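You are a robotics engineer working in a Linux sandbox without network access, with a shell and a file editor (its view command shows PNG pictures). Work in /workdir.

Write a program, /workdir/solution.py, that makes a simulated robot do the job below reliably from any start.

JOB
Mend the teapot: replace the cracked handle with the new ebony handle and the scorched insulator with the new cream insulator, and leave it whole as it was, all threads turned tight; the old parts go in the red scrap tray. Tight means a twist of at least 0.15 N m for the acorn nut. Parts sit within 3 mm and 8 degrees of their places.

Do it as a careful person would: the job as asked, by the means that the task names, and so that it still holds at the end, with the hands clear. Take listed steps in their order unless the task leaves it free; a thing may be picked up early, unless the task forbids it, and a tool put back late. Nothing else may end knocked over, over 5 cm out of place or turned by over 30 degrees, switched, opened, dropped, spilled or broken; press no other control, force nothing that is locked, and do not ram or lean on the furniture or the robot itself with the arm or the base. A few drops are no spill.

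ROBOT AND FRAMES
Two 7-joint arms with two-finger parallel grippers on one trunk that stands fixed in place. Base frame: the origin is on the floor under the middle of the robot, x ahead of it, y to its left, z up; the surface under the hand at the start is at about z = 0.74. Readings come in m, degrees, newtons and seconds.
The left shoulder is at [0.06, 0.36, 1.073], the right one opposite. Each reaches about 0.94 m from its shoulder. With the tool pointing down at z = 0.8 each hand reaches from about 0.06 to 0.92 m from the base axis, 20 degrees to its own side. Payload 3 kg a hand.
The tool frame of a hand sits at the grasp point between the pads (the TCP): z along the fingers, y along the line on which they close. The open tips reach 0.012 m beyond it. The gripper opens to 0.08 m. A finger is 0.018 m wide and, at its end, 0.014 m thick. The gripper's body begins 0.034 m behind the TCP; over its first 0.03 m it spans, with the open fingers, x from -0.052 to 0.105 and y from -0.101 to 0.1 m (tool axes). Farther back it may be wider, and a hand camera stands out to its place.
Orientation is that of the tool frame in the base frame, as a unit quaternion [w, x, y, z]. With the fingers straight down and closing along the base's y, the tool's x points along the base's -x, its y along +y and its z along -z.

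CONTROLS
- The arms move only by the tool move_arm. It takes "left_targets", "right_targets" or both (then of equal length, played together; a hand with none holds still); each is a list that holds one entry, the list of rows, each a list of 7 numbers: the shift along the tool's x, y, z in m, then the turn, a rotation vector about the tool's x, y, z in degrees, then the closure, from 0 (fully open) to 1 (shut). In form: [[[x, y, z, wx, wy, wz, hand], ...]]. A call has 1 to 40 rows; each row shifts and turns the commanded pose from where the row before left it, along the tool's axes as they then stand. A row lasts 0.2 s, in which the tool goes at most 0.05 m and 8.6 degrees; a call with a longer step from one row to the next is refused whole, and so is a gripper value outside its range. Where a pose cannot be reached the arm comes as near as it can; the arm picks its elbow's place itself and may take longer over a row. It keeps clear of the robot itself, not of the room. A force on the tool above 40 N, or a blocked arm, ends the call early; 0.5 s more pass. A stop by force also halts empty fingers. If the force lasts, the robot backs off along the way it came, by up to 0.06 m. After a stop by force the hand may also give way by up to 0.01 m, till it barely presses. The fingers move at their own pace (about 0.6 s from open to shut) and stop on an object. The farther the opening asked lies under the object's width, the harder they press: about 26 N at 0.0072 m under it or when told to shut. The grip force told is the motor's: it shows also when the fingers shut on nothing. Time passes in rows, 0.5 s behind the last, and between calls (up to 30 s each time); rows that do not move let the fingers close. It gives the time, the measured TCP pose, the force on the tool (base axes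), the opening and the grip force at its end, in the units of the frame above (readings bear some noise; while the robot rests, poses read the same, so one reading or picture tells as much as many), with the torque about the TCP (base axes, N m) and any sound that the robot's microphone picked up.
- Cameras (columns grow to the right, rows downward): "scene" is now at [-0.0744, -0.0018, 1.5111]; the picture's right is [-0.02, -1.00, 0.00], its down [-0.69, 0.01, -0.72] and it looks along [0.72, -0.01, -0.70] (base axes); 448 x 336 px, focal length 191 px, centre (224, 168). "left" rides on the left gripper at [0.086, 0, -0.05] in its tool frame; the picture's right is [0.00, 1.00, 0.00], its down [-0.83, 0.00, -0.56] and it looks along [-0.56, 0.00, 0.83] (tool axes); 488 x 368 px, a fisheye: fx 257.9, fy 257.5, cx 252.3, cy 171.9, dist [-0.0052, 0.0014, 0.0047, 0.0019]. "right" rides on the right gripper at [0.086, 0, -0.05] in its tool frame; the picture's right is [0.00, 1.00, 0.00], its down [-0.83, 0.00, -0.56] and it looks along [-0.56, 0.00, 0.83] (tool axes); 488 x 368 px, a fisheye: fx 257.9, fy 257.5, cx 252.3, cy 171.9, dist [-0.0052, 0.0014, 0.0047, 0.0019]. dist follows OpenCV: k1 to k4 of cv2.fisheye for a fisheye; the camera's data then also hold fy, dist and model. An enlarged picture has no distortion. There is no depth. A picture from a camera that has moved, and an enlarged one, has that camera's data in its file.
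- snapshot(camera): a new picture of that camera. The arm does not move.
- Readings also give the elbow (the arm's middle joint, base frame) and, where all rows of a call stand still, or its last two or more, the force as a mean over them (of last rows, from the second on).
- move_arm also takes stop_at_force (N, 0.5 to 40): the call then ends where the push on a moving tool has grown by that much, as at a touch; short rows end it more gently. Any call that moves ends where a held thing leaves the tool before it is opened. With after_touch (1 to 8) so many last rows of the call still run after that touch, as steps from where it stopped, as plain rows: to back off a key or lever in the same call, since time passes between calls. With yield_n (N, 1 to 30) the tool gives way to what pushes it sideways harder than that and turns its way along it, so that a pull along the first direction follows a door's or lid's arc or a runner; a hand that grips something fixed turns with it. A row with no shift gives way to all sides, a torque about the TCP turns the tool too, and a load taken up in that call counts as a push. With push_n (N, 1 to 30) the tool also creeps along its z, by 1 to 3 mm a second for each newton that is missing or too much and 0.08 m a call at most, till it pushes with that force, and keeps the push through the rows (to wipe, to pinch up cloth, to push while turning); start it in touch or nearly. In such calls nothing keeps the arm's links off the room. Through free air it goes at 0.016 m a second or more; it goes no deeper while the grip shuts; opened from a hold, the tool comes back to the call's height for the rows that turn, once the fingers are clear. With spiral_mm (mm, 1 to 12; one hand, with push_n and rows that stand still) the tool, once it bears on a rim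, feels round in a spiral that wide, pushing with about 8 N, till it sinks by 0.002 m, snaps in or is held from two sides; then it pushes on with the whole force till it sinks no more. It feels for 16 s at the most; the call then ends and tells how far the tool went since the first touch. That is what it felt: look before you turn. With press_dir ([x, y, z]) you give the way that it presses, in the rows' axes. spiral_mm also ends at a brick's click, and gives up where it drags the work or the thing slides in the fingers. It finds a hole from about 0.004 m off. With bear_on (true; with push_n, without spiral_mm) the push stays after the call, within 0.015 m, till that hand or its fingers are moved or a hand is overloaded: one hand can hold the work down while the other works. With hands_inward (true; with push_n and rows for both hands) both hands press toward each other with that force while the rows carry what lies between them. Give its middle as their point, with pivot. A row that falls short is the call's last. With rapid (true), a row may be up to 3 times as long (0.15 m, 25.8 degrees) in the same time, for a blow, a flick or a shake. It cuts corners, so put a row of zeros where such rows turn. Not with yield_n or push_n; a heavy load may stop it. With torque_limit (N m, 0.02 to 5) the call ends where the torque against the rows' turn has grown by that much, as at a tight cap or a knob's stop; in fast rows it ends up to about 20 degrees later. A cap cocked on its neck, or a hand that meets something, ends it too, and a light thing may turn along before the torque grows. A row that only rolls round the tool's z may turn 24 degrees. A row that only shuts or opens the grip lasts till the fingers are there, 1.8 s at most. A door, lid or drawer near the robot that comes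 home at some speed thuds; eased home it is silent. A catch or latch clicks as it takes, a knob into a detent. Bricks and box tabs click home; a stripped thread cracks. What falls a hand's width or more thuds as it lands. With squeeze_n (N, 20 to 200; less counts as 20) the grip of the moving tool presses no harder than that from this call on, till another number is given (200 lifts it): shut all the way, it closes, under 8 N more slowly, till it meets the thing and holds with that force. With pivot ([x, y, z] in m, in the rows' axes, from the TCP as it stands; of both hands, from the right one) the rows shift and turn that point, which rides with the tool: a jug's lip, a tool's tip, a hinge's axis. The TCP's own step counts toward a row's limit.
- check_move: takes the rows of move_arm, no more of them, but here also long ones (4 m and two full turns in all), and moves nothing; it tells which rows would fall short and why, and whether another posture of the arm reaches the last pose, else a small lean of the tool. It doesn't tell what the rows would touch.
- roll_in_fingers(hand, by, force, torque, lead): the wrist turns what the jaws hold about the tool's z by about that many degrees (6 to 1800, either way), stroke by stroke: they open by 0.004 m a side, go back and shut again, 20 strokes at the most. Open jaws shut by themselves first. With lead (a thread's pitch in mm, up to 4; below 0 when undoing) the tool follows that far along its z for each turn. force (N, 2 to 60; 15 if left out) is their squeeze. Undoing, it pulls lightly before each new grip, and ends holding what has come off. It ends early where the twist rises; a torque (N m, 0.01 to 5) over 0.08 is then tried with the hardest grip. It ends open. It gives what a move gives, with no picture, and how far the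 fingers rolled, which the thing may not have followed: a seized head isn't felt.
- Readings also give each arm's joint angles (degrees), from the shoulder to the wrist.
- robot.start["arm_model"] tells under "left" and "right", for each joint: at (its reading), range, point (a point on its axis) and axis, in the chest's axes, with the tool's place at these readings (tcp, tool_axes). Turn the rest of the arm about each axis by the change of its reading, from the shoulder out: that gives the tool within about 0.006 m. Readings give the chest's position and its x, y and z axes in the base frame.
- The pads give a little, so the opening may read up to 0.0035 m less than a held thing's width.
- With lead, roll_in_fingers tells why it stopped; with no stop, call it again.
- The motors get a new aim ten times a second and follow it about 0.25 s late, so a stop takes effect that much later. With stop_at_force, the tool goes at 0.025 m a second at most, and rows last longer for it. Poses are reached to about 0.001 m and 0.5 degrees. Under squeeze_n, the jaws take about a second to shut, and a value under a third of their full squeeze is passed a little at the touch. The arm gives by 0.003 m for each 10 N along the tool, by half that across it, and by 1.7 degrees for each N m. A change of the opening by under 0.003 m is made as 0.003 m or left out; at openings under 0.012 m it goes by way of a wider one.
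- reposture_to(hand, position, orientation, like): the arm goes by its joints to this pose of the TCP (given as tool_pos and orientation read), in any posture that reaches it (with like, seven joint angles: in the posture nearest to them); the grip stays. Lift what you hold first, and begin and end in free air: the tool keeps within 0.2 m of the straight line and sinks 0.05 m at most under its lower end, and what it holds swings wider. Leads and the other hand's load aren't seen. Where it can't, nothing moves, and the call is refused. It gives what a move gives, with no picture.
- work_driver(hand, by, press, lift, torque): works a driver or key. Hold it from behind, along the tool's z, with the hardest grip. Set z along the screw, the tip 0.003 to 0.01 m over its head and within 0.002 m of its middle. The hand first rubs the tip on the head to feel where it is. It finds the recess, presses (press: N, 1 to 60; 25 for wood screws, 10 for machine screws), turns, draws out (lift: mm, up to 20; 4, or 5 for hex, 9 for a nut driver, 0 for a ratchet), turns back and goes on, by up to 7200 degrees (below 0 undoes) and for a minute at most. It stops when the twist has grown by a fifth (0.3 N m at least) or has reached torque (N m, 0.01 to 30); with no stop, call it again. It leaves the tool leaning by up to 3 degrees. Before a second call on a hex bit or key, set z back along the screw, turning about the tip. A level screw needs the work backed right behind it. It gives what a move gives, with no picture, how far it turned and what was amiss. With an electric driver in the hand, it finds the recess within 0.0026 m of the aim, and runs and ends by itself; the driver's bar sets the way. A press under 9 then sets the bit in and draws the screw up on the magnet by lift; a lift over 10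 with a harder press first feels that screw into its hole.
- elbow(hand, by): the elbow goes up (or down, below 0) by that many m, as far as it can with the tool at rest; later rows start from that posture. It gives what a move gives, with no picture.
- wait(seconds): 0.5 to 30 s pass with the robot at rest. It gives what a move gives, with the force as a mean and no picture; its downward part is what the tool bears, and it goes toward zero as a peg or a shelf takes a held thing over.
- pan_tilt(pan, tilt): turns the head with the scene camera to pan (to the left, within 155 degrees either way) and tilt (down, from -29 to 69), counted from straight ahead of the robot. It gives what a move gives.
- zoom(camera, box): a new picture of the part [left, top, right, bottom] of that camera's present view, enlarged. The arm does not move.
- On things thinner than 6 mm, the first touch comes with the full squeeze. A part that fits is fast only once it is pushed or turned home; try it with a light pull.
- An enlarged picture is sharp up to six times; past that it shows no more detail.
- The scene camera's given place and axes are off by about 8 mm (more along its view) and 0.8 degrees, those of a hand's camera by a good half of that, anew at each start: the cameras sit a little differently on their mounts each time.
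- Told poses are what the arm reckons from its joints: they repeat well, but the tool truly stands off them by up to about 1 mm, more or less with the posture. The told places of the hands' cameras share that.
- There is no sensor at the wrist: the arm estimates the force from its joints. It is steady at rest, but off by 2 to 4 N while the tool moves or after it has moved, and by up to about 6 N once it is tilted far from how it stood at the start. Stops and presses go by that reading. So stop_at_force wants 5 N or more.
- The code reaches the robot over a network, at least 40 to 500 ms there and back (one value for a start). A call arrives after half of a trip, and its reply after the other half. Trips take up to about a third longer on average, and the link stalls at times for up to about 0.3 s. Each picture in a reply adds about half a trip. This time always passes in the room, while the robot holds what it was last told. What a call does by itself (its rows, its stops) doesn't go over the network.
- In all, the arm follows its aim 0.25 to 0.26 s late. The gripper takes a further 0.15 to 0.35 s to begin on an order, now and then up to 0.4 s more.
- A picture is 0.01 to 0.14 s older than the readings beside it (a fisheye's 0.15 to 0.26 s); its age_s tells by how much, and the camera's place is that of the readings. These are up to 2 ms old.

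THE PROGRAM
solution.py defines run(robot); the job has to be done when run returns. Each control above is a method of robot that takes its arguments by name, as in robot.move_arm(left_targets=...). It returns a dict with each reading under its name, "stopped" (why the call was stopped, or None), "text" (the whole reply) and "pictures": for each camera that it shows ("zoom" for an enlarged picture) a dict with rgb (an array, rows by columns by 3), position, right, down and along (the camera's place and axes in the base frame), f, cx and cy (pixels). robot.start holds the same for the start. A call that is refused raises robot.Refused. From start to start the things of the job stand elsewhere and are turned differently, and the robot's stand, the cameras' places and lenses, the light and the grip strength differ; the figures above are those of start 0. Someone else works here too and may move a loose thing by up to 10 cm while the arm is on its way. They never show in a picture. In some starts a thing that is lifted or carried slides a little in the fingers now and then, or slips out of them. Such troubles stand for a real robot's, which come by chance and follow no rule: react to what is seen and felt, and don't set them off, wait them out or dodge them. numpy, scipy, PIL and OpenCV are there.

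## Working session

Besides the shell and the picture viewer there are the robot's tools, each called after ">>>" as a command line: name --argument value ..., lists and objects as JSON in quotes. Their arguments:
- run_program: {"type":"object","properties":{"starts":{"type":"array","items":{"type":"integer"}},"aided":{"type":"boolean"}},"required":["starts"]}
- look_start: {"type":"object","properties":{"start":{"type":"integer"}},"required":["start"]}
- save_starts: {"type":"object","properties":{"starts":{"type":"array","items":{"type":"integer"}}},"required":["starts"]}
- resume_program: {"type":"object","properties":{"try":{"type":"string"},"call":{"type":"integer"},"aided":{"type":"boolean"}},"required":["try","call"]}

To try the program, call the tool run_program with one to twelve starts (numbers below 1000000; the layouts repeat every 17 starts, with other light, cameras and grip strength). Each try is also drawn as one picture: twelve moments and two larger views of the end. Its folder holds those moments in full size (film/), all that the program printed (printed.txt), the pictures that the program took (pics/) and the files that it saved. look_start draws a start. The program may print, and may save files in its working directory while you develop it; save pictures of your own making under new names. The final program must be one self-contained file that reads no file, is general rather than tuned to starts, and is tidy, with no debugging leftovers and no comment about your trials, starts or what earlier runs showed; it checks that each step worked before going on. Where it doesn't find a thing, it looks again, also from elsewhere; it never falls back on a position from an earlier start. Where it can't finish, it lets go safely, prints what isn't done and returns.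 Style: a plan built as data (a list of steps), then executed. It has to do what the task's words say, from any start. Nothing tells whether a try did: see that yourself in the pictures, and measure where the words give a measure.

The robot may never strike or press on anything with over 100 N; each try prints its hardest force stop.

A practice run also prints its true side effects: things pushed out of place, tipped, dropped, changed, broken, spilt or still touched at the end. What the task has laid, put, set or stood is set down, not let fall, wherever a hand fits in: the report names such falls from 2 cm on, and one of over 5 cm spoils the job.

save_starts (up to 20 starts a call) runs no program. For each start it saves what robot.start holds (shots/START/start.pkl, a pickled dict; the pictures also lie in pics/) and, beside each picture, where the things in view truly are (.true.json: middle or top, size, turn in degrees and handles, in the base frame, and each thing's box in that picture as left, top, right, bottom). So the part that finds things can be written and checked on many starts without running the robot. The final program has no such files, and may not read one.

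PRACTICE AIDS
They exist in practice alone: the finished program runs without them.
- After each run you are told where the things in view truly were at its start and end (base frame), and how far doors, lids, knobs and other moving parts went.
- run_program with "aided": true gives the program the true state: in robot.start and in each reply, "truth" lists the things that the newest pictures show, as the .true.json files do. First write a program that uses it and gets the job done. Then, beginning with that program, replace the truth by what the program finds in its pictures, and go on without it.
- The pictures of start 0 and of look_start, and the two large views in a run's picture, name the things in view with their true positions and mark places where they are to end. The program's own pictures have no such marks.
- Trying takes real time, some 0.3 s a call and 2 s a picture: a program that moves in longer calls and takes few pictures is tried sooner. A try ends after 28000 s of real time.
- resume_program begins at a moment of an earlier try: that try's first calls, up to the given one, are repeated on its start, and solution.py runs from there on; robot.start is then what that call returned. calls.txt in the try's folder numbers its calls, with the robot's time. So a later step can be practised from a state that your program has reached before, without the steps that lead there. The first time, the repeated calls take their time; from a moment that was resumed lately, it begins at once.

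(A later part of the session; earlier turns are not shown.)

```bash
cd /workdir; cat src/30_arm.py src/40_bench.py
```

```text
# ---------------------------------------------------------------- the arms

CRUISE = 0.99
REACH = 0.78
WRIST_PLAY = 145
WRIST = np.array([0, 0, -0.17])
EMPTY = 0.008
FAST, SLOW, CREEP = 0.045, 0.012, 0.002


class Arm:
    """One arm with its fingers and camera. Paces are in metres a row."""

    def __init__(self, robot, side):
        self.robot, self.side, self.sign = robot, side, 1 if side == "left" else -1
        self.shoulder = np.array([0.06, 0.36 * self.sign, 1.073])
        self.rest = Pose.tool((0.41, 0.58 * self.sign, 1.12), 0)
        self.lens, self.mount = robot.start["pictures"][side], Mount()
        self.closure, self.load, self.held, self.other = 0.0, None, None, None
        self.note(robot.start)
        self.eye, self.first_posture = self.pose.inverse() @ camera_pose(self.lens), self.joints

    def note(self, reply):
        w, x, y, z = reply[f"{self.side}_orientation"]
        self.pose = Pose(np.array(reply[f"{self.side}_tool_pos"], float), Rotation.from_quat([x, y, z, w]).as_matrix())
        self.opening, self.twist = reply[f"{self.side}_opening"], reply[f"{self.side}_torque"][2]
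        self.joints = [float(angle) for angle in reply[f"{self.side}_joint angles"]]

    def outward(self, point):
        return bearing(point - self.shoulder)

    def easy_yaw(self, point):
        """The yaw at which the wrist is in the middle of its range."""
        return self.outward(point) - 45 * self.sign

    def angles(self, pose):
        """Yaw and lean of a tool pose, the yaw counted through the wrist's range."""
        yaw, middle = bearing(pose.R[:, 1]) - 90, self.easy_yaw(pose.p)
        return np.array([middle + wrap(yaw - middle), np.degrees(np.arcsin(pose.R[:, 2] @ heading(yaw)))])

    def reaches(self, pose):
        """Near the shoulder the fingers cannot lean far outward without the wrist flipping over."""
        distance, turned_by = flat(pose(WRIST) - self.shoulder), self.angles(pose)[0] - self.easy_yaw(pose.p)
        lean_out = np.degrees(np.arcsin(pose.R[:, 2] @ heading(self.outward(pose.p))))
        return max(0.28, 0.24 + lean_out / 90) < distance <= REACH and abs(turned_by) <= WRIST_PLAY

    def clearance(self, tool, points):
        """How far the hand, its camera and the wrist's joints, which stand out toward the elbow, stay from the points."""
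        wrist = tool @ Pose.upright(ORIGIN, bearing(tool.inverse()(self.shoulder + 0.5 * UP)))
        seen, joints = tool.inverse()(points)[:, None], wrist(WRIST_JOINTS * [1, self.sign, 1])
        return min(np.maximum(HAND_BOXES[:, 0] - seen, seen - HAND_BOXES[:, 1]).max(2).min(),
                   np.linalg.norm(points[:, None] - joints, axis=2).min() - WRIST_RADIUS)

    def within_reach(self, point, z):
        out = at_height(point - self.shoulder, 0)
        return at_height(self.shoulder + out * np.clip(flat(out), 0.33, REACH - 0.03) / flat(out), z)

    def play(self, rows, **options):
        """Runs rows of shift and turn; tells whether a stop that was asked for has ended them."""
        rows = [[*map(float, row), self.closure] for row in rows]
        for first in range(0, len(rows), 40):
            reply = self.robot.move_arm(**{f"{self.side}_targets": [rows[first:first + 40]]}, **options)
            self.note(reply)
            if self.load and (self.opening < EMPTY or "left the tool" in (reply["stopped"] or "")):
                lost, self.load = self.load, None
                lost.lose((self.pose @ self.held).p)
                raise Trouble(f"the {lost.name} has left the fingers")
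            if reply["stopped"] and not options:
                raise Trouble(f"the {self.side} arm was stopped: {reply['stopped']}")
            if reply["stopped"]:
                return True
        return False

    def path(self, poses, pace=FAST):
        """The poses a row apart that lead through the given ones, the wrist going straight as seen from above."""
        way = [poses[0]]
        for start, goal in zip(poses, poses[1:]):
            first, last = self.angles(start), self.angles(goal)
            count = int(max(np.linalg.norm(goal(WRIST) - start(WRIST)) / pace, np.linalg.norm(last - first) / 7.8)) + 1
            for share in np.arange(1, count + 1) / count:
                wrist = Pose.tool(start(WRIST) + share * (goal(WRIST) - start(WRIST)), *(first + share * (last - first)))
                way.append(Pose(at_height(wrist(-WRIST), start.p[2] + share * (goal.p[2] - start.p[2])), wrist.R))
        return way

    def go(self, *goals, pace=FAST, still=0, **options):
        way, rows = self.path([self.pose, *goals], pace), []
        for before, pose in zip(way, way[1:]):
            step = before.inverse() @ pose
            swing = Rotation.from_matrix(step.R).as_rotvec(degrees=True)
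            shifts, swings = int(np.linalg.norm(step.p) / 0.049) + 1, int(np.linalg.norm(swing) / 8.5) + 1
            rows += [[*step.p / shifts * (k <= 0), *swing / swings * (k >= 0)] for k in range(1 - shifts, swings)]
        stopped = self.play(rows + [[0] * 6] * still, **options)
        if not stopped and np.linalg.norm(self.pose.p - goals[-1].p) > 0.012:
            raise Trouble(f"the {self.side} arm falls short")
        return stopped

    def aloft(self, pose):
        """The pose raised over everything on the bench and drawn in, as the reach is shorter up there."""
        excess = max(0.0, flat(pose(WRIST) - self.shoulder) - REACH + 0.025)
        return Pose(pose.p - excess * heading(self.outward(pose.p)), pose.R).at_least(CRUISE)

    def cross_to(self, goal):
        self.go(self.pose.at_least(CRUISE - 0.06), self.aloft(self.pose), self.aloft(goal))

    def travel(self, goal):
        """Goes up, over everything on the bench and down to the goal, the other arm being out of the way."""
        self.other.park()
        if flat(goal.p - self.pose.p) > 0.02 or np.abs(self.angles(goal) - self.angles(self.pose)).max() > 10:
            self.cross_to(goal)
        self.arrive(goal)

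    def arrive(self, goal):
        self.go(goal, pace=SLOW, still=2)

    @property
    def wound_up(self):
        return max(abs(self.joints[2]), abs(self.joints[4])) > 110

    def park(self):
        """Takes the arm aside, and back to its first posture if its upper arm or forearm has rolled over."""
        if np.linalg.norm(self.pose.p - self.rest.p) < 0.02:
            return
        try:
            self.cross_to(self.rest)
        finally:
            if self.wound_up:
                with suppress(self.robot.Refused):
                    self.note(self.robot.reposture_to(hand=self.side, position=self.rest.p.tolist(),
                                                      orientation=[0, 0, 1, 0], like=self.first_posture))

    def lower(self, goal, force=6):
        """Creeps down until it bears on something, a little past the goal at most; gives the height left."""
        self.go(goal.raised(-force * 0.0004), pace=CREEP, stop_at_force=force)
        return self.pose.p[2] - goal.p[2]

    def roll(self, degrees, lead=0.0, pace=23.5, **options):
        """Turns about the fingers' axis, clockwise seen from above, advancing by `lead` each turn."""
        count = int(abs(degrees) / pace) + 1
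        return self.play([[0, 0, lead * degrees / 360 / count, 0, 0, degrees / count]] * count, **options)

    def open(self, opening):
        self.closure, self.load = 1 - opening / 0.08, None
        self.play([[0] * 6])

    def shut(self, width, less=0.0):
        """Grips a thing that is that wide, or up to so much less."""
        self.closure = 1.0
        for rows in (1, 3):
            self.play([[0] * 6] * rows)
            if -0.0025 - less <= self.opening - width <= 0.0025:
                return
        raise Trouble(f"the {self.side} fingers shut on {self.opening * 1000:.0f} mm, not on {width * 1000:.0f} mm")

    def look(self, point, radius, at_load=False):
        """An enlarged view of what lies within `radius` of the point."""
        seen = (self.pose @ self.eye @ self.mount.error).inverse()(point)
        focal, size = self.lens["f"], np.array(self.lens["rgb"].shape[1::-1])
        middle = seen[:2] / flat(seen) * np.arctan2(flat(seen), seen[2]) * focal + [self.lens["cx"], self.lens["cy"]]
        half = np.clip(np.arctan(radius / np.linalg.norm(seen)) * focal, 50, 160)
        middle = np.clip(middle, half, size - half)
        picture = self.robot.zoom(camera=self.side, box=[int(v) for v in (*middle - half, *middle + half)])["pictures"]["zoom"]
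        tool = Pose(self.pose.p, camera_pose(picture).R @ self.eye.R.T)
        blockers = [piece for yaw in (0, 180)
                    for piece in placed(FINGER, tool @ Pose.upright(self.opening / 2 * heading(yaw + 90), yaw))]
        if self.load and not at_load:
            blockers += placed(self.load.kind.shape, tool @ self.held)
        return View(picture, self.mount, tool @ self.eye, blockers)


# ---------------------------------------------------------------- what is where

PITCH = 0.001
OVER_POT = BENCH + 0.209
BENCH_GRID = patch((0.68, 0.15, 0), 0.38, 0.7)
LEAN_BACK, LEAN_FORTH, RIGHTS_ITSELF = -46, 26, 33


@dataclass(eq=False)
class Thing:
    """`seat` is its place on the teapot, `pose` its last known place on the bench, `turns` how far a nut is undone.

    A thing that has `fallen` may lie anywhere and anyhow; `tilt` tells how, once it has been looked at.
    """
    name: str
    kind: Kind
    seat: Pose = None
    fitted: bool = False
    pose: Pose = None
    turns: float = 0.0
    fallen: bool = False
    tilt: float = 0.0

    @property
    def perch(self):
        return self.seat.raised(self.turns * PITCH)

    def lose(self, point):
        self.fitted, self.fallen, self.pose = False, True, Pose(at_height(point, BENCH))


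@dataclass
class Grip:
    """A way to take a thing that lies at `pose`; it is `square` if the thing can be fitted from it."""
    awkwardness: float
    arm: Arm
    pose: Pose
    tool: Pose
    square: bool


class Workbench:
    """Finds the things, keeps track of them and chooses places and grips."""

    def __init__(self, robot):
        self.robot, self.head = robot, Mount()
        self.arms = {side: Arm(robot, side) for side in ("left", "right")}
        self.arms["left"].other, self.arms["right"].other = self.arms["right"], self.arms["left"]
        self.things = {thing.name: thing for thing in (
            Thing("teapot", POT), Thing("scrap tray", TRAY), Thing("leaflet", LEAFLET),
            Thing("ebony handle", handle_kind("black")), Thing("new insulator", ring_kind("cream")),
            Thing("cracked handle", handle_kind("brown"), Pose.upright((0, 0, HANDLE_SEAT)), True),
            Thing("scorched insulator", ring_kind("burnt"), Pose.upright((STUD, 0, RING_SEAT)), True),
            Thing("sound insulator", ring_kind("cream"), Pose.upright((-STUD, 0, RING_SEAT)), True),
            Thing("left nut", NUT, Pose.upright((STUD, 0, NUT_SEAT)), True),
            Thing("right nut", NUT, Pose.upright((-STUD, 0, NUT_SEAT)), True))}
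        self.pot, self.tray = self.things["teapot"], self.things["scrap tray"]
        self.home, self.panorama, self.portraits, self.failed = None, [], [], []
        self.bare = np.zeros(BENCH_GRID.shape[:2], bool)

    def kind_of(self, thing, but=None):
        """The teapot's looks take in the parts that are on it."""
        if thing is not self.pot:
            return thing.kind
        fitted = [part for part in self.things.values() if part.fitted and part is not but]
        shape = [piece for part in fitted for piece in placed(part.kind.shape[:1], part.perch)]
        probes = [("dark", block((-60, -22, -10, 0, 10, 22, 60), (-3, 3), [150])) for part in fitted if part.kind.period]
        return Kind(POT.shape + shape, POT.probes + probes, POT.period)

    def standing(self, *but):
        """The things whose place on the bench is known."""
        away = [*but, *(arm.load for arm in self.arms.values())]
        return [thing for thing in self.things.values() if thing.pose and not thing.fitted and thing not in away]

    def in_tray(self, point):
        return bool(self.tray.pose) and (np.abs(self.tray.pose.inverse()(point)[:2]) < [0.09, 0.055]).all()

    def ground(self, point):
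        return at_height(point, BENCH + TRAY_FLOOR * self.in_tray(point))

    def nearest(self, point):
        return min(self.arms.values(), key=lambda arm: flat(point - arm.shoulder))

    def across(self):
        """The yaw at which a hand looks square at the handle, away from the robot."""
        return wrap(self.pot.pose.yaw + 90, 180)

    def stretch(self, pose):
        """How far an arm has to reach for the farther stud, were the teapot at that pose."""
        return max(flat(pose([x, 0, 0]) - arm.shoulder) for x in (-STUD, STUD) for arm in self.arms.values())

    # -- looking

    def others(self, thing):
        """The pieces that a part must not be taken for."""
        standing = self.standing(thing) if thing not in (self.pot, self.tray) else []
        return [piece for other in standing if other is not self.tray for piece in placed(self.kind_of(other).shape, other.pose)]

    def spot(self, thing, views, grid, decoys=()):
        pose = spot(views, self.kind_of(thing), grid, [*self.others(thing), *decoys], thing.fallen)
        if pose and thing is self.pot and thing.pose:
            pose = Pose.upright(pose.p, thing.pose.yaw + wrap(pose.yaw - thing.pose.yaw, 180))
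        if pose:
            thing.pose = Pose(self.ground(pose.p) if thing.seat else at_height(pose.p, BENCH), pose.R)
        return bool(pose)

    def map_bench(self, views):
        """Notes where the bench is bare; floor that looks like it is cut off by the bench's rim."""
        behind = BENCH_GRID[..., 0] > BENCH_GRID[..., 0].mean()
        for view in views:
            _, areas = cv2.connectedComponents((view.showing("bench", BENCH_GRID) > 0.5).astype(np.uint8))
            known = areas[(self.bare | behind) & (areas > 0)]
            if len(known):
                self.bare |= areas == np.bincount(known).argmax()

    def overview(self):
        """Three enlarged views from the head that cover the bench, the arms being parked."""
        for arm in self.arms.values():
            arm.park()
        self.robot.pan_tilt(pan=7, tilt=46)
        whole, views = View(self.robot.snapshot(camera="scene")["pictures"]["scene"], self.head), []
        for y in (-0.2, 0.12, 0.44):
            middle, half = whole.pixels(np.array([0.66, y, BENCH + 0.02])), np.array([0.3, 0.225]) * whole.f
            box = [int(v) for v in (*middle - half, *middle + half)]
            views.append(View(self.robot.zoom(camera="scene", box=box)["pictures"]["zoom"], self.head))
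        return views

    def places_to_look(self, thing):
        last = thing.pose.p if thing.pose else BENCH_GRID.mean((0, 1))
        if thing.pose:
            yield last
        yield from (guess.p for _, guess in guesses(self.overview(), self.kind_of(thing), BENCH_GRID, self.others(thing))[:3])
        behind_pot = [self.pot.pose.p + 0.16 * heading(way) for way in (0, 90, -90, 180) if self.pot.pose]
        everywhere = block((0.48, 0.66, 0.84), np.arange(-0.32, 0.8, 0.2), [BENCH])
        yield from behind_pot + sorted(everywhere, key=lambda point: flat(point - last))

    def find(self, thing, arms=None):
        """Looks from above where the thing was last seen, then from the head, then all over the bench."""
        decoys = []
        for point in self.places_to_look(thing):
            arm = min(arms or self.arms.values(), key=lambda each: flat(point - each.shoulder))
            yaw, height = arm.outward(point), 0.11 * (thing is self.pot)
            arm.travel(Pose.tool(arm.within_reach(point - 0.04 * heading(yaw), CRUISE + 0.8 * height), yaw))
            view = arm.look(point + height * UP, 0.17)
            self.map_bench([view])
            for _ in range(3):
                if not self.spot(thing, [view], patch(point, 0.2, 0.2), decoys):
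                    break
                if not thing.fallen or self.inspect(thing):
                    return view
                decoys += placed(thing.kind.shape, thing.pose)
            thing.fallen = bool(thing.seat and thing.pose)
        raise Trouble(f"the {thing.name} is not to be seen")

    def inspect(self, thing):
        """Looks at a fallen thing from four sides to learn how it lies; tells whether it is really there."""
        arm, views = self.nearest(thing.pose.p), []
        over = arm.within_reach(thing.pose.p, CRUISE - 0.01)
        for swing in (80, -10, -100, -185):
            arm.travel(Pose.tool(over, arm.outward(over) + swing * arm.sign))
            views.append(arm.look(thing.pose.p + 0.01 * UP, 0.1 if thing.kind.period else 0.04))
        pose, thing.tilt = lie_of(views, thing.kind, thing.pose, self.others(thing))
        if pose:
            thing.pose, thing.fallen = Pose(self.ground(pose.p), pose.R), bool(thing.tilt)
        return bool(pose)

    def sight_pot(self, arm, tool, swings, approach):
        """Measures the teapot from two sides, the hand being close over it and swung from the pose `tool`."""
        side, views = np.sign(arm.easy_yaw(tool.p) - arm.angles(tool)[0]), []
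        for swing, move in zip(swings, (approach, arm.arrive)):
            move(Pose(tool.p, turn(np.radians(side * swing) * UP) @ tool.R))
            views.append(arm.look(at_height((2 * self.pot.pose.p + tool.p) / 3, BENCH + 0.135), 0.085))
        pose, share = settle(views, self.kind_of(self.pot).shape, self.pot.pose, [0.014, 0.014, 0.001, 0, 0, 0.12])
        if share < 0.56:
            self.find(self.pot, [arm])
            raise Trouble("the teapot is not where it was")
        self.pot.pose = pose
        return views

    def sight_seat(self, arm, seat):
        """Measures the teapot with the empty hand over that seat."""
        arm.closure = 0.3
        tool = Pose.tool(arm.within_reach(self.pot.pose(seat.p), OVER_POT), np.clip(self.across(), -20, 20))
        return self.sight_pot(arm, tool, (-40, 40), arm.travel)

    def gap_under(self, arm, thing):
        """How far a part stands over its seat on the teapot; None if it is not there."""
        views = self.sight_seat(arm, thing.seat)
        pose, share = settle(views, thing.kind.shape[:1], self.pot.pose @ thing.perch, [0.001, 0.001, 0.007, 0, 0, 0.01])
        there = share > 0.5 and any(view.shows(thing.kind, pose) for view in views)
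        return pose.p[2] - self.pot.pose(thing.seat.p)[2] if there else None

    # -- choosing places and grips

    def obstacles(self, *but):
        bulks = {"teapot": POT_BULK, "scrap tray": TRAY_BULK, "leaflet": LEAFLET_BULK}
        bar, knob = border(66, 11, 16, 12) / 1000, turned([(12, 10), (12, 20)], 12) / 1000
        return np.vstack([thing.pose(bulks.get(thing.name, bar if thing.kind.period else knob)) for thing in self.standing(*but)])

    def elbow_room(self, but):
        """A function that tells how far points are from anything on the bench, or from its edge."""
        def cells(points):
            return np.rint((points - BENCH_GRID[0, 0])[..., :2] / CELL).astype(np.int32)
        free = cv2.medianBlur(self.bare.astype(np.uint8), 5)
        cv2.fillConvexPoly(free, cv2.convexHull(cells(self.home(1.15 * POT_BULK))), 1)
        for thing in self.standing(but):
            cv2.fillConvexPoly(free, cv2.convexHull(cells(thing.pose(thing.kind.shape[0].points))), 0)
        room = cv2.distanceTransform(np.pad(free[1:-1, 1:-1], 1), cv2.DIST_L2, 5) * CELL
        return lambda points: sample(room, cells(points)[None])[0]

    @staticmethod
    def grips(thing, arms, obstacles):
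        """The ways to take a thing from the bench, the least awkward first."""
        kind, point, ways = thing.kind, thing.pose.p, []
        for arm in arms:
            outward = arm.outward(point)
            yaws = thing.pose.yaw + np.array([0, 180]) if kind.period else outward + np.arange(0, 360, 20)
            alongs = (0, -0.02, 0.02, -0.045, 0.045) if kind.period else [0]
            options = [(Pose.upright(point, yaw), yaw, lean, along, 200 * bool(thing.tilt))
                       for yaw, lean, along in block(yaws, (0, 10, 18, -22, -33), alongs)]
            if thing.tilt and not kind.period:
                for side, lean in block((-1, 1), (0, 13, 24, -22, -34, -44), [0])[:, :2]:
                    swing = lean - LEAN_BACK if side > 0 else LEAN_FORTH - lean
                    left = max(0, thing.tilt - ON_SIDE * (thing.tilt > ON_SIDE) - swing)
                    extra = 1.5 * left - 40 + 60 * (left > RIGHTS_ITSELF)
                    options.append((thing.pose @ kind.lying(thing.tilt), thing.pose.yaw + 90 * side, lean, 0, extra))
            for pose, yaw, lean, along, extra in options:
                height = kind.grip_height + 0.003 * abs(np.sin(np.radians(2 * lean)))
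                tool = Pose.tool(point + along * heading(yaw) + height * UP, yaw, lean)
                square = lean >= 0 and abs(along) < 0.03 and not thing.tilt
                strain = abs(lean) + 300 * abs(along) + abs(wrap(yaw - outward)) / 60 + 5 * flat(tool.p - arm.shoulder)
                room = arm.clearance(tool, obstacles) if arm.reaches(tool) else 0
                if room > 0.003:
                    ways.append(Grip(strain + extra + 20 * (not square) + 2500 * max(0, 0.016 - room), arm, pose, tool, square))
        return sorted(ways, key=lambda grip: grip.awkwardness)

    def best_grip(self, thing, arms):
        """Grips like those that have failed come last."""
        def cost(grip):
            ends = np.array([(0.1, 0, 0), WRIST])
            return grip.awkwardness + 60 * sum(np.abs(grip.tool(ends) - tool(ends)).max() < 0.02 for tool in self.failed)
        return min(self.grips(thing, arms, self.obstacles(thing)), key=cost, default=None)

    def work_place(self, wanted):
        """A place nearby for the teapot: square to the robot, both studs in reach of both arms, clear of the wanted things."""
        room, start = self.elbow_room(self.pot), self.pot.pose
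        choices = [self.grips(thing, self.arms.values(), self.obstacles(thing, self.pot))[:40] for thing in wanted]

        def cost(pose):
            stretch, way, bulk = self.stretch(pose), room(np.linspace(start.p, pose.p, 25)), pose(POT_BULK)
            if way.min() < min(0.09, way[0] - 0.002) or stretch > REACH + 0.03:
                return np.inf
            awkward = sum(next((grip.awkwardness - grips[0].awkwardness for grip in grips
                                if grip.arm.clearance(grip.tool, bulk) > 0.018), 300) for grips in choices)
            effort = max(0, abs(self.across()) - 10) / 30 if pose is start else 0.15 + flat(pose.p - start.p)
            return effort + awkward / 100 + 20 * max(0, stretch - 0.755) + 3 * max(0, 0.115 - way[-1]) + 2 * max(0, 0.56 - pose.p[0])

        places = block(np.arange(0.48, 0.72, 0.012), np.arange(-0.1, 0.22, 0.012), [BENCH])
        return min([start, *(Pose.upright(place, start.yaw - self.across()) for place in [start.p, *places])], key=cost)

    def landing(self, arm, point, yaw):
        """The tool pose that puts the arm's load down at the point, so that it comes to stand, or else to lie on its side."""
        lean = np.degrees(np.arctan2(-arm.held.R[0, 2], -arm.held.R[2, 2]))
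        if not LEAN_BACK - RIGHTS_ITSELF <= lean <= LEAN_FORTH + RIGHTS_ITSELF:
            lean -= ON_SIDE * np.sign(lean)
        tool = Pose.tool(ORIGIN, yaw, np.clip(lean, LEAN_BACK, LEAN_FORTH))
        load = (tool @ arm.held)(arm.load.kind.shape[0].points)
        lowest = min(load[:, 2].min(), tool(FINGER[0].points)[:, 2].min())
        return Pose(self.ground(point) - at_height(load.mean(0), lowest), tool.R)

    def free_place(self, arm, near, taker):
        """The tool pose that puts the arm's load on a bare spot, from which the arm `taker` can take it squarely."""
        points, obstacles, tilted = BENCH_GRID[::8, ::8].reshape(-1, 3), self.obstacles(), bool(arm.load.tilt)
        cramped = np.maximum(0, 0.085 + 0.045 * tilted - self.elbow_room(arm.load)(points))
        way, stretch = (np.linalg.norm((points - origin)[:, :2], axis=1) for origin in (near, taker.shoulder))
        for point in points[np.argsort(way + 4 * cramped + 2 * np.maximum(0, stretch - 0.68))]:
            later, sideways = Pose.tool(point + 0.014 * UP, taker.outward(point)), arm.outward(point) - 90 * arm.sign
            if flat(point - taker.within_reach(point, BENCH)) < 0.001 and taker.clearance(later, obstacles) > 0.025:
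                for yaw in (sideways if tilted else arm.angles(arm.pose)[0], arm.outward(point), sideways - 30 * arm.sign):
                    tool = self.landing(arm, point, yaw)
                    if arm.reaches(tool) and arm.clearance(tool, obstacles) > 0.02:
                        return tool
        raise Trouble(f"there is no room for the {arm.load.name}")

    @staticmethod
    def facing(arm, point, yaw, hand):
        """The easier of the two tool poses that bring a load to the point, turned to the yaw or its opposite."""
        def strain(tool):
            return abs(arm.angles(tool)[0] - arm.easy_yaw(point)) + 360 * (not arm.reaches(tool))
        return min((Pose.upright(point, way) @ hand for way in (yaw, yaw + 180)), key=strain)
```

```bash
cd /workdir; cat src/45_handling.py src/48_job.py src/50_plan.py
```

```text
# ---------------------------------------------------------------- taking, carrying and putting down

OVER_BENCH = BENCH + 0.055
PECKS = sorted(block(np.arange(-4, 5) * 0.0009, np.arange(-2, 3) * 0.0009, [0]), key=lambda p: np.hypot(p[0], 1.6 * p[1]))[:21]


class Handling(Workbench):
    def carry(self, arm, goal):
        """Takes a load to the goal, close over the bench as far as the teapot allows."""
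        arm.other.park()
        first, last = arm.pose.at_least(OVER_BENCH), goal.at_least(OVER_BENCH)
        low, high = sorted((first, last), key=lambda pose: pose.p[2])
        beside = high.p + (low.p - high.p) * min(1, 0.22 / max(flat(low.p - high.p), 1e-6))
        route = [first, *(Pose(at_height(beside, pose.p[2]), high.R) for pose in (first, last)), last]
        bulk = self.pot.pose(POT_BULK[POT_BULK[:, 2] < STUD_TOP])
        if not all(arm.reaches(pose) and arm.clearance(pose, bulk) > 0.015 for pose in arm.path(route, SLOW)):
            route = [first.at_least(OVER_POT), last.at_least(OVER_POT)]
        arm.go(*route)
        arm.arrive(goal)

    @staticmethod
    def grasp(arm, thing, pose, tool):
        """Comes down round the thing, which is at `pose`, and shuts the fingers on it."""
        arm.closure = 0.45
        arm.go(tool.raised(0.018), pace=SLOW)
        if arm.go(tool, pace=0.005, stop_at_force=10) and arm.pose.p[2] > tool.p[2] + 0.002:
            raise Trouble(f"the fingers met something on their way to the {thing.name}")
        arm.shut(thing.kind.width, 0.009 * bool(thing.tilt))
        arm.held = Pose(arm.pose.inverse()(pose.p) * [1, 0, 1], tool.R.T @ pose.R)

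    def take(self, thing, grip):
        """Lifts a thing from the bench, after a last look from close by."""
        arm, pose, kind = grip.arm, grip.pose, thing.kind
        self.failed.append(grip.tool)
        arm.closure = 0.45
        arm.travel(grip.tool.raised(0.045))
        if not thing.tilt:
            view = arm.look(pose.p + 0.01 * UP, 0.09 if kind.period else 0.035)
            pose, _ = settle([view], kind.shape, pose, [0.005, 0.005, 0, 0, 0, 0.05 * bool(kind.period)])
            if not view.shows(kind, pose):
                raise Trouble(f"the {thing.name} is no longer where it was seen")
        thing.fallen = True
        self.grasp(arm, thing, pose, pose @ grip.pose.inverse() @ grip.tool)
        arm.load, thing.fallen, self.failed = thing, bool(thing.tilt), []
        arm.go(arm.pose.raised(0.02), pace=SLOW)

    @staticmethod
    def tip_over(grip):
        """Rolls a handle from its narrow side on to its face, one pad stroking it forward and upward."""
        arm, tool = grip.arm, grip.tool
        way = tool.R[:, 1] * np.sign(tool.R[:, 1] @ (BENCH_GRID.mean((0, 1)) - tool.p))
        arm.closure = 0.1
        arm.travel(Pose(tool.p + 0.021 * way + 0.03 * UP, tool.R))
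        if not arm.go(arm.pose.raised(-0.03), pace=0.005, stop_at_force=10):
            arm.go(Pose(tool.p + 0.049 * way + 0.015 * UP, tool.R), pace=0.004, stop_at_force=15)
        arm.go(arm.pose.raised(0.03), pace=SLOW)

    def make_ready(self, thing, arms):
        """Sees to it that a thing stands upright where one of the arms can take it squarely; gives that grip."""
        for _ in range(7):
            self.find(thing)
            grip = not thing.tilt and self.best_grip(thing, arms) or self.best_grip(thing, self.arms.values())
            if not grip:
                self.move_pot(self.work_place([thing]))
            elif grip.square and grip.arm in arms:
                return grip
            elif thing.kind.period and thing.tilt and grip.arm.clearance(grip.tool, self.obstacles(thing)) > 0.055:
                self.tip_over(grip)
            else:
                self.take(thing, grip)
                self.lay_aside(grip.arm, thing.pose.p, grip.arm if grip.arm in arms else grip.arm.other)
        raise Trouble(f"the {thing.name} cannot be got at")

    def pick(self, thing, arms):
        """Takes a thing from the bench, unless a hand has it already; gives the arm that holds it."""
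        if not any(arm.load is thing for arm in arms):
            self.take(thing, self.make_ready(thing, arms))
        return next(arm for arm in arms if arm.load is thing)

    def set_down(self, arm, tool):
        """Lowers the load till it bears, the hand going to the pose `tool`, and lets go of it."""
        thing = arm.load
        self.carry(arm, tool.raised(0.014))
        for _ in range(3):
            if arm.lower(tool) < 0.002:
                break
        else:
            thing.fallen = True
        middle = (arm.pose @ arm.held)(thing.kind.shape[0].points.mean(0))
        thing.pose = Pose.upright(self.ground(middle), arm.angles(tool)[0])
        arm.open(thing.kind.width + 0.012)
        arm.go(arm.pose.raised(0.04), pace=SLOW)

    def lay_aside(self, arm, near=None, taker=None):
        near = self.pot.pose.p + 0.19 * heading(100 * arm.sign) if near is None else near
        self.set_down(arm, self.free_place(arm, near, taker or arm))

    def grasp_on_pot(self, arm, thing, deeper=0.0):
        """Shuts the fingers on a part that sits on the teapot."""
        self.sight_seat(arm, thing.seat)
        point, hand = self.pot.pose(thing.perch.p), Pose.tool((thing.kind.grip_height - deeper) * UP, 0)
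        tool = self.facing(arm, point, self.pot.pose.yaw if thing.kind.period else self.across(), hand)
        arm.go(tool.at_least(OVER_POT))
        try:
            self.grasp(arm, thing, tool @ hand.inverse(), tool)
        finally:
            if arm.opening < EMPTY:
                thing.lose(point)

    def comes_free(self, arm, thing):
        """Lifts a gripped part a little and watches whether the teapot stays down; if not, lets it down again."""
        stud, start, heights = Pose(at_height(thing.seat.p, 0)), arm.pose, []
        shape = placed(self.kind_of(self.pot, thing).shape, stud.inverse())
        for rise, swivel in ((0, 0.25), (0.004, 0.03)):
            arm.go(start.raised(rise), pace=CREEP, still=1)
            view = arm.look(self.pot.pose(at_height(thing.seat.p / 3, 0.12)), 0.08)
            view.blockers += placed(thing.kind.shape, arm.pose @ arm.held)
            pose, share = settle([view], shape, self.pot.pose @ stud, [0.001, 0.001, 0.002 + rise, 0, 0, swivel])
            if share < 0.45:
                arm.go(start, pace=CREEP)
                raise Trouble("the teapot has shifted")
            heights.append(pose.p[2])
            self.pot.pose = Pose(at_height(pose.p, heights[0]), pose.R) @ stud.inverse()
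        if heights[1] - heights[0] < 0.002:
            return True
        arm.go(start, pace=CREEP)
        return False

    def lift_off(self, arm, thing):
        """Draws a gripped part up off its studs."""
        thing.fitted, arm.load = False, thing
        clear = arm.pose.raised(STUD_TOP - thing.perch.p[2] + 0.004)
        arm.go(clear, pace=0.005)
        arm.go(clear.raised(0.018))

    @staticmethod
    def check_load(arm):
        """Measures how the load lies between the fingers, where it may have slid."""
        thing, expected = arm.load, arm.pose @ arm.held
        view = arm.look(expected.p + 0.008 * UP, 0.09 if thing.kind.period else 0.028, at_load=True)
        blur, wobble = (0.0017, 0) if thing.kind is NUT else (0.001, 0.15)
        pose, share = settle([view], thing.kind.shape, expected, [0.008, 0.0005, 0.008, 0, wobble, 0.01 * bool(thing.kind.period)])
        slide, tilt = expected.inverse()(pose.p), np.degrees(np.arccos(min(1, pose.R[:, 2] @ expected.R[:, 2])))
        if share > 0.5 and (flat(slide) > blur or abs(slide[2]) > 0.002 or tilt > 1.5):
            arm.held = arm.pose.inverse() @ pose
        if share <= 0.5 or tilt > 15:
            raise Trouble(f"the {thing.name} has slid in the fingers")

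    def put_on(self, arm, seat):
        """Lowers the load over its studs on to the seat, feeling round if it lands on top of them."""
        thing, entry = arm.load, STUD_TOP - seat.p[2]

        def seated():
            yaw = self.pot.pose.yaw if thing.kind.period else self.across()
            return self.facing(arm, self.pot.pose(seat.p), yaw, arm.held.inverse())

        def peck(shift):
            aim = Pose(Pose.upright(tool.p, arm.angles(tool)[0])(shift), tool.R)
            arm.go(aim.raised(entry + 0.0025), pace=SLOW, still=1)
            return arm.lower(aim)

        swings = (95, 40) if thing.kind.period else (55, 0)
        self.sight_pot(arm, seated().at_least(OVER_POT), swings, lambda goal: self.carry(arm, goal))
        self.check_load(arm)
        tool = seated()
        arm.go(tool.raised(entry + 0.012))
        if thing.kind is NUT:
            entry = peck([0, 0.004, 0])
        left = next((left for left in map(peck, PECKS) if left < entry - 0.0018), None)
        if left is None:
            raise Trouble(f"the {thing.name} does not go on")
        for force in (10, 18, 28):
            if left > 0.0015 and thing.kind is not NUT:
                left = arm.lower(Pose(at_height(arm.pose.p, tool.p[2]), tool.R), force)
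        thing.fitted, arm.load = True, None

    def move_pot(self, place):
        """Stands the teapot at the place: lifted just clear of the bench if its handle is fast, else slid."""
        if flat(place.p - self.pot.pose.p) < 0.012 and abs(wrap(place.yaw - self.pot.pose.yaw)) < 8:
            return
        arm = min(self.arms.values(), key=lambda each: max(flat(p - each.shoulder) for p in (place.p, self.pot.pose.p)))
        fitted = [part for part in self.things.values() if part.fitted]
        handle = next((part for part in fitted if part.kind.period), None)
        fast = sum(part.kind is NUT and part.turns < 1 for part in fitted) == 2
        self.grasp_on_pot(arm, handle or self.things["sound insulator"], 0.0045)
        hand = arm.pose.inverse() @ self.pot.pose
        tool = Pose(at_height(place.p, self.pot.pose.p[2]), place.R) @ hand.inverse()
        try:
            if fast:
                arm.go(arm.pose.raised(0.007), tool.raised(0.007), pace=SLOW)
            arm.go(tool.raised(-0.002 * fast), pace=CREEP if fast else 0.004)
        finally:
            carried = arm.pose @ hand
            self.pot.pose = Pose.upright(at_height(carried.p, BENCH), carried.yaw)
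        arm.open(0.045)
        arm.go(arm.pose.raised(0.06), pace=SLOW)
        self.find(self.pot, [arm])
        if handle and flat(place.p - self.pot.pose.p) > 0.02:
            raise Trouble("the teapot has not come along")


# ---------------------------------------------------------------- the steps

THREAD_TURNS = 6.0
FREE_TURNS = 6.38
TIGHT = 0.15


class Job(Handling):
    def spin(self, arm, nut, turns):
        """Turns the nut in the fingers, stroke by stroke, until it is undone by `turns`; on a tight nut they slip."""
        while abs(turns - nut.turns) > 0.01:
            way = np.sign(turns - nut.turns)
            axis = self.pot.pose(nut.seat.p) + (NUT.grip_height + max(nut.turns, 0) * PITCH) * UP
            stroke = min(abs(turns - nut.turns) * 360, 2 * WRIST_PLAY)
            arm.open(0.034)
            arm.roll(arm.angles(arm.pose)[0] - arm.easy_yaw(axis) + way * min(stroke - 36, WRIST_PLAY))
            if np.linalg.norm(arm.pose.p - axis) > 0.0008:
                arm.go(Pose(axis, arm.pose.R))
            arm.shut(NUT.width)
            before = arm.angles(arm.pose)[0]
            arm.roll(-way * stroke, PITCH)
            nut.turns += (arm.angles(arm.pose)[0] - before) / 360

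    @contextmanager
    def steadied(self, arm, nut):
        """Meanwhile this arm holds the end of the handle that is away from the nut."""
        end = self.pot.pose([-np.sign(nut.seat.p[0]) * 0.064, 0, HANDLE_SEAT + 0.006])
        tool = Pose.tool(end, bearing(self.pot.pose.p - end), 60)
        near, far = tool @ Pose(-0.06 * UP), tool @ Pose(-0.16 * UP)
        arm.closure = 0.4
        arm.go(far, near)
        if arm.go(tool, pace=0.005, stop_at_force=12):
            raise Trouble("the fingers met something on their way to the handle's end")
        arm.shut(0.022)
        yield
        arm.open(0.045)
        arm.go(near, far, arm.rest)

    @staticmethod
    def resistance(arm):
        """Turns on in small steps; gives the twist if the nut stands so firm that its flutes force the pads apart."""
        arm.open(0.034)
        arm.roll(-70)
        arm.roll(4)
        arm.shut(NUT.width)
        readings = [(arm.opening, arm.twist)]
        for _ in range(12):
            arm.roll(4.5)
            readings.append((arm.opening, arm.twist))
        openings, twists = np.array(readings).T
        forced = (openings - np.minimum.accumulate(openings)).max() > 0.00045
        return np.sort(twists)[-3:].mean() - twists[0] if forced else 0.0

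    def survey(self):
        self.panorama = self.overview()
        self.spot(self.pot, self.panorama, BENCH_GRID)

    def calibrate(self, side):
        """Learns how the hand's camera sits, by turning the hand over the teapot."""
        arm = self.arms[side]
        views, shape = [self.find(self.pot, [arm])], self.kind_of(self.pot).shape
        for swing in (45, -45, -135):
            over = arm.within_reach(self.pot.pose.p, BENCH + 0.215)
            arm.go(Pose.tool(over, arm.outward(over) + swing * arm.sign), still=2)
            views.append(arm.look(self.pot.pose(0.13 * UP), 0.1))
        seeds = [settle([view], shape, self.pot.pose, [0.016, 0.016, 0.012, 0, 0, 0.06])[0] for view in views]
        pose, share = refine(views, shape, self.pot.pose, [0.01, 0.01, 0, 0.002, 0.002, 0.1],
                             [0.004, 0.004, 0.008, 0.007, 0.007, 0.007], seeds)
        if share < 0.55:
            arm.mount = Mount()
            raise Trouble("the views of the teapot do not agree")
        self.pot.pose = Pose.upright(at_height(pose(0.15 * UP), BENCH), pose.yaw)
        arm.mount.doubt, self.portraits = 0.001, views
        self.map_bench(views)

    def examine(self):
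        """Settles which way the spout points, which insulator is scorched and which nut is on which side."""
        def spout(pose):
            return sum(Outline(view, self.kind_of(self.pot).shape, pose, 3).nearest_edges()[1].mean() for view in self.portraits)

        def scorch(seat):
            points = (self.pot.pose @ seat)(turned([(10, 1), (10, 4)]) / 1000)[None]
            return sum(sample(view.red, view.pixels(points)).clip(0.3, 0.6).sum() for view in self.portraits)

        things = self.things
        self.home = self.pot.pose = max((self.pot.pose, self.pot.pose @ Pose.upright(ORIGIN, 180)), key=spout)
        for names, merit in ((("sound insulator", "scorched insulator"), scorch),
                             (("right nut", "left nut"), lambda seat: self.pot.pose(seat.p)[1])):
            for name, seat in zip(names, sorted((things[name].seat for name in names), key=merit)):
                things[name].seat = seat
        things["ebony handle"].seat, things["new insulator"].seat = things["cracked handle"].seat, things["scorched insulator"].seat

    def chart(self):
        """Learns how the head's camera sits from where it shows the teapot, and takes stock of the bench."""
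        seen = spot(self.panorama, self.kind_of(self.pot), patch(self.home.p, 0.2, 0.2))
        if seen:
            rays = unit(self.panorama[0].camera.inverse()([seen(0.1 * UP), self.home(0.1 * UP)]))
            self.head.error = self.head.error @ Pose(ORIGIN, turn(np.cross(*rays)))
        self.map_bench(self.panorama)
        for name in ("scrap tray", "leaflet", "ebony handle", "new insulator"):
            self.spot(self.things[name], self.panorama, BENCH_GRID)

    def locate(self, name):
        self.find(self.things[name])

    def bring_pot(self):
        self.move_pot(self.work_place([part for part in self.standing() if part.seat and not self.in_tray(part.pose.p)]))

    def keep_pot_handy(self):
        if self.stretch(self.pot.pose) > REACH + 0.012 or abs(self.across()) > 14:
            self.bring_pot()

    def return_pot(self):
        """Stands the teapot where it stood, unless something has come in the way."""
        if self.elbow_room(self.pot)(np.linspace(self.pot.pose.p, self.home.p, 25)).min() > 0.072:
            self.move_pot(self.home)

    def take_off_nut(self, side):
        arm, nut = self.arms[side], self.things[f"{side} nut"]
        if not nut.fitted:
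            self.make_ready(nut, [arm])
            return
        self.keep_pot_handy()
        self.grasp_on_pot(arm, nut)
        if nut.turns < 0.7:
            with self.steadied(arm.other, nut):
                self.spin(arm, nut, 0.8)
        self.spin(arm, nut, max(nut.turns, FREE_TURNS - 0.5))
        self.spin(arm, nut, max(nut.turns, FREE_TURNS))
        for _ in range(10):
            if self.comes_free(arm, nut):
                self.lift_off(arm, nut)
                self.lay_aside(arm)
                return
            self.spin(arm, nut, nut.turns + 0.07)
        raise Trouble(f"the {nut.name} does not come off")

    def scrap(self, name, along, across):
        """Lays an old part in the tray, so far along and across from its middle."""
        thing, arm = self.things[name], self.nearest(self.tray.pose.p)
        self.keep_pot_handy()
        self.find(self.tray, [arm])
        if thing.fitted:
            self.grasp_on_pot(arm, thing)
            if not self.comes_free(arm, thing):
                raise Trouble(f"the {name} does not come off")
            self.lift_off(arm, thing)
        self.pick(thing, [arm])
        tray = Pose.upright(self.tray.pose.p, 90 + wrap(self.tray.pose.yaw - 90, 180))
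        point = tray([along, across, 0])
        yaw = arm.angles(self.facing(arm, point, tray.yaw + (0 if thing.kind.period else 90), Pose.tool(ORIGIN, 0)))[0]
        tool = self.landing(arm, point, yaw)
        self.carry(arm, tool.at_least(OVER_BENCH + 0.02))
        if settle([arm.look(tray.p, 0.12)], TRAY.shape, tray, [0.005, 0.005, 0.001, 0, 0, 0.04])[1] < 0.4:
            raise Trouble("the tray is no longer where it was seen")
        self.set_down(arm, tool)
        self.find(thing)
        if not self.in_tray(thing.pose.p):
            raise Trouble(f"the {name} is not in the tray")

    def fit(self, name):
        thing = self.things[name]
        if not thing.fitted:
            self.keep_pot_handy()
            arm = self.pick(thing, self.arms.values())
            self.put_on(arm, thing.seat)
            arm.open(thing.kind.width + 0.014)
            arm.go(arm.pose.raised(0.045), pace=SLOW)
        gap = self.gap_under(min(self.arms.values(), key=lambda each: flat(each.pose.p - self.pot.pose.p)), thing)
        if gap is None:
            thing.lose(self.pot.pose(thing.seat.p))
            raise Trouble(f"the {name} is not on the teapot")
        if gap > 0.0025:
            raise Trouble(f"the {name} stands {gap * 1000:.0f} mm over its seat")

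    def start_nut(self, arm, nut):
        """Sets the nut on its stud and turns it about its own axis, as far as the wrist goes, before letting go."""
        nut.turns = THREAD_TURNS
        self.put_on(self.pick(nut, [arm]), nut.perch)
        axis, room = Pose((arm.pose @ arm.held).p), arm.angles(arm.pose)[0] - arm.easy_yaw(arm.pose.p) + WRIST_PLAY
        arm.go(*(axis @ Pose.upright(-angle / 360 * PITCH * UP, -angle) @ axis.inverse() @ arm.pose
                 for angle in np.linspace(0, room, int(room / 7.5) + 2)))
        nut.turns -= room / 360
        arm.open(0.034)
        arm.go(Pose.tool(at_height(self.pot.pose(nut.seat.p), arm.pose.p[2]), arm.angles(arm.pose)[0]), pace=CREEP)

    def put_on_nut(self, side):
        arm, nut = self.arms[side], self.things[f"{side} nut"]
        self.keep_pot_handy()
        if nut.fitted:
            self.grasp_on_pot(arm, nut)
        else:
            self.start_nut(arm, nut)
        self.spin(arm, nut, min(nut.turns, 0.7))
        with self.steadied(arm.other, nut):
            for _ in range(4):
                self.spin(arm, nut, min(-0.9, nut.turns - 0.5))
                twist = self.resistance(arm)
                if twist >= TIGHT:
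                    break
            nut.turns = 0
            arm.open(0.04)
        arm.go(arm.pose.raised(0.03), pace=SLOW)
        if (self.gap_under(arm, nut) or 0) > 0.002 or twist < TIGHT:
            raise Trouble(f"the {nut.name} does not come tight")
        print(f"The {nut.name} holds against {twist:.2f} N m.")

    def finish(self):
        for arm in self.arms.values():
            arm.park()

    def back_off(self):
        """Frees the hands from the work, lays down what they carry and sees whether a lost part is on its seat."""
        for arm in sorted(self.arms.values(), key=lambda each: -each.angles(each.pose)[1]):
            if not arm.load and arm.closure == 1.0:
                arm.open(0.04)
            if arm.angles(arm.pose)[1] > 45:
                arm.go(arm.pose @ Pose(-0.14 * UP), arm.rest)
            elif arm.wound_up and not arm.load:
                arm.park()
            elif arm.pose.p[2] < OVER_POT:
                arm.go(arm.pose.at_least(OVER_POT), pace=SLOW)
        for arm in self.arms.values():
            if arm.load:
                arm.load.fallen = True
                self.lay_aside(arm)
        for part in self.standing():
            if part.fallen and flat(part.pose.p - self.pot.pose(part.seat.p)) < 0.03:
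                if self.gap_under(self.nearest(part.pose.p), part) is not None:
                    part.fitted, part.fallen = True, False


# ---------------------------------------------------------------- the plan

PLAN = [
    ("look over the bench", Job.survey),
    ("gauge the left camera", Job.calibrate, "left"),
    ("gauge the right camera", Job.calibrate, "right"),
    ("examine the teapot", Job.examine),
    ("chart the bench", Job.chart),
    ("find the scrap tray", Job.locate, "scrap tray"),
    ("find the new insulator", Job.locate, "new insulator"),
    ("find the ebony handle", Job.locate, "ebony handle"),
    ("stand the teapot where both hands can work", Job.bring_pot),
    ("take off the left nut", Job.take_off_nut, "left"),
    ("take off the right nut", Job.take_off_nut, "right"),
    ("lay the cracked handle in the tray", Job.scrap, "cracked handle", 0.0, -0.015),
    ("lay the scorched insulator in the tray", Job.scrap, "scorched insulator", -0.03, 0.026),
    ("fit the new insulator", Job.fit, "new insulator"),
    ("fit the ebony handle", Job.fit, "ebony handle"),
    ("turn the left nut on tight", Job.put_on_nut, "left"),
    ("turn the right nut on tight", Job.put_on_nut, "right"),
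    ("stand the teapot back in its place", Job.return_pot),
    ("clear the hands", Job.finish),
]
ATTEMPTS = 7


def attempt(job, title, action, *arguments):
    """Does one step, backing off and beginning it again when it goes wrong."""
    for tried in range(ATTEMPTS):
        try:
            if tried:
                job.back_off()
            action(job, *arguments)
            return True
        except (Trouble, job.robot.Refused) as trouble:
            print(f"{title}: {trouble}")
    return False


def run(robot):
    job = Job(robot)
    for index, step in enumerate(PLAN):
        if not attempt(job, *step):
            for retreat in (job.back_off, job.finish):
                with suppress(Trouble, robot.Refused):
                    retreat()
            print("Not done: " + "; ".join(title for title, *_ in PLAN[index:]))
            return
    print("The teapot is mended.")
```

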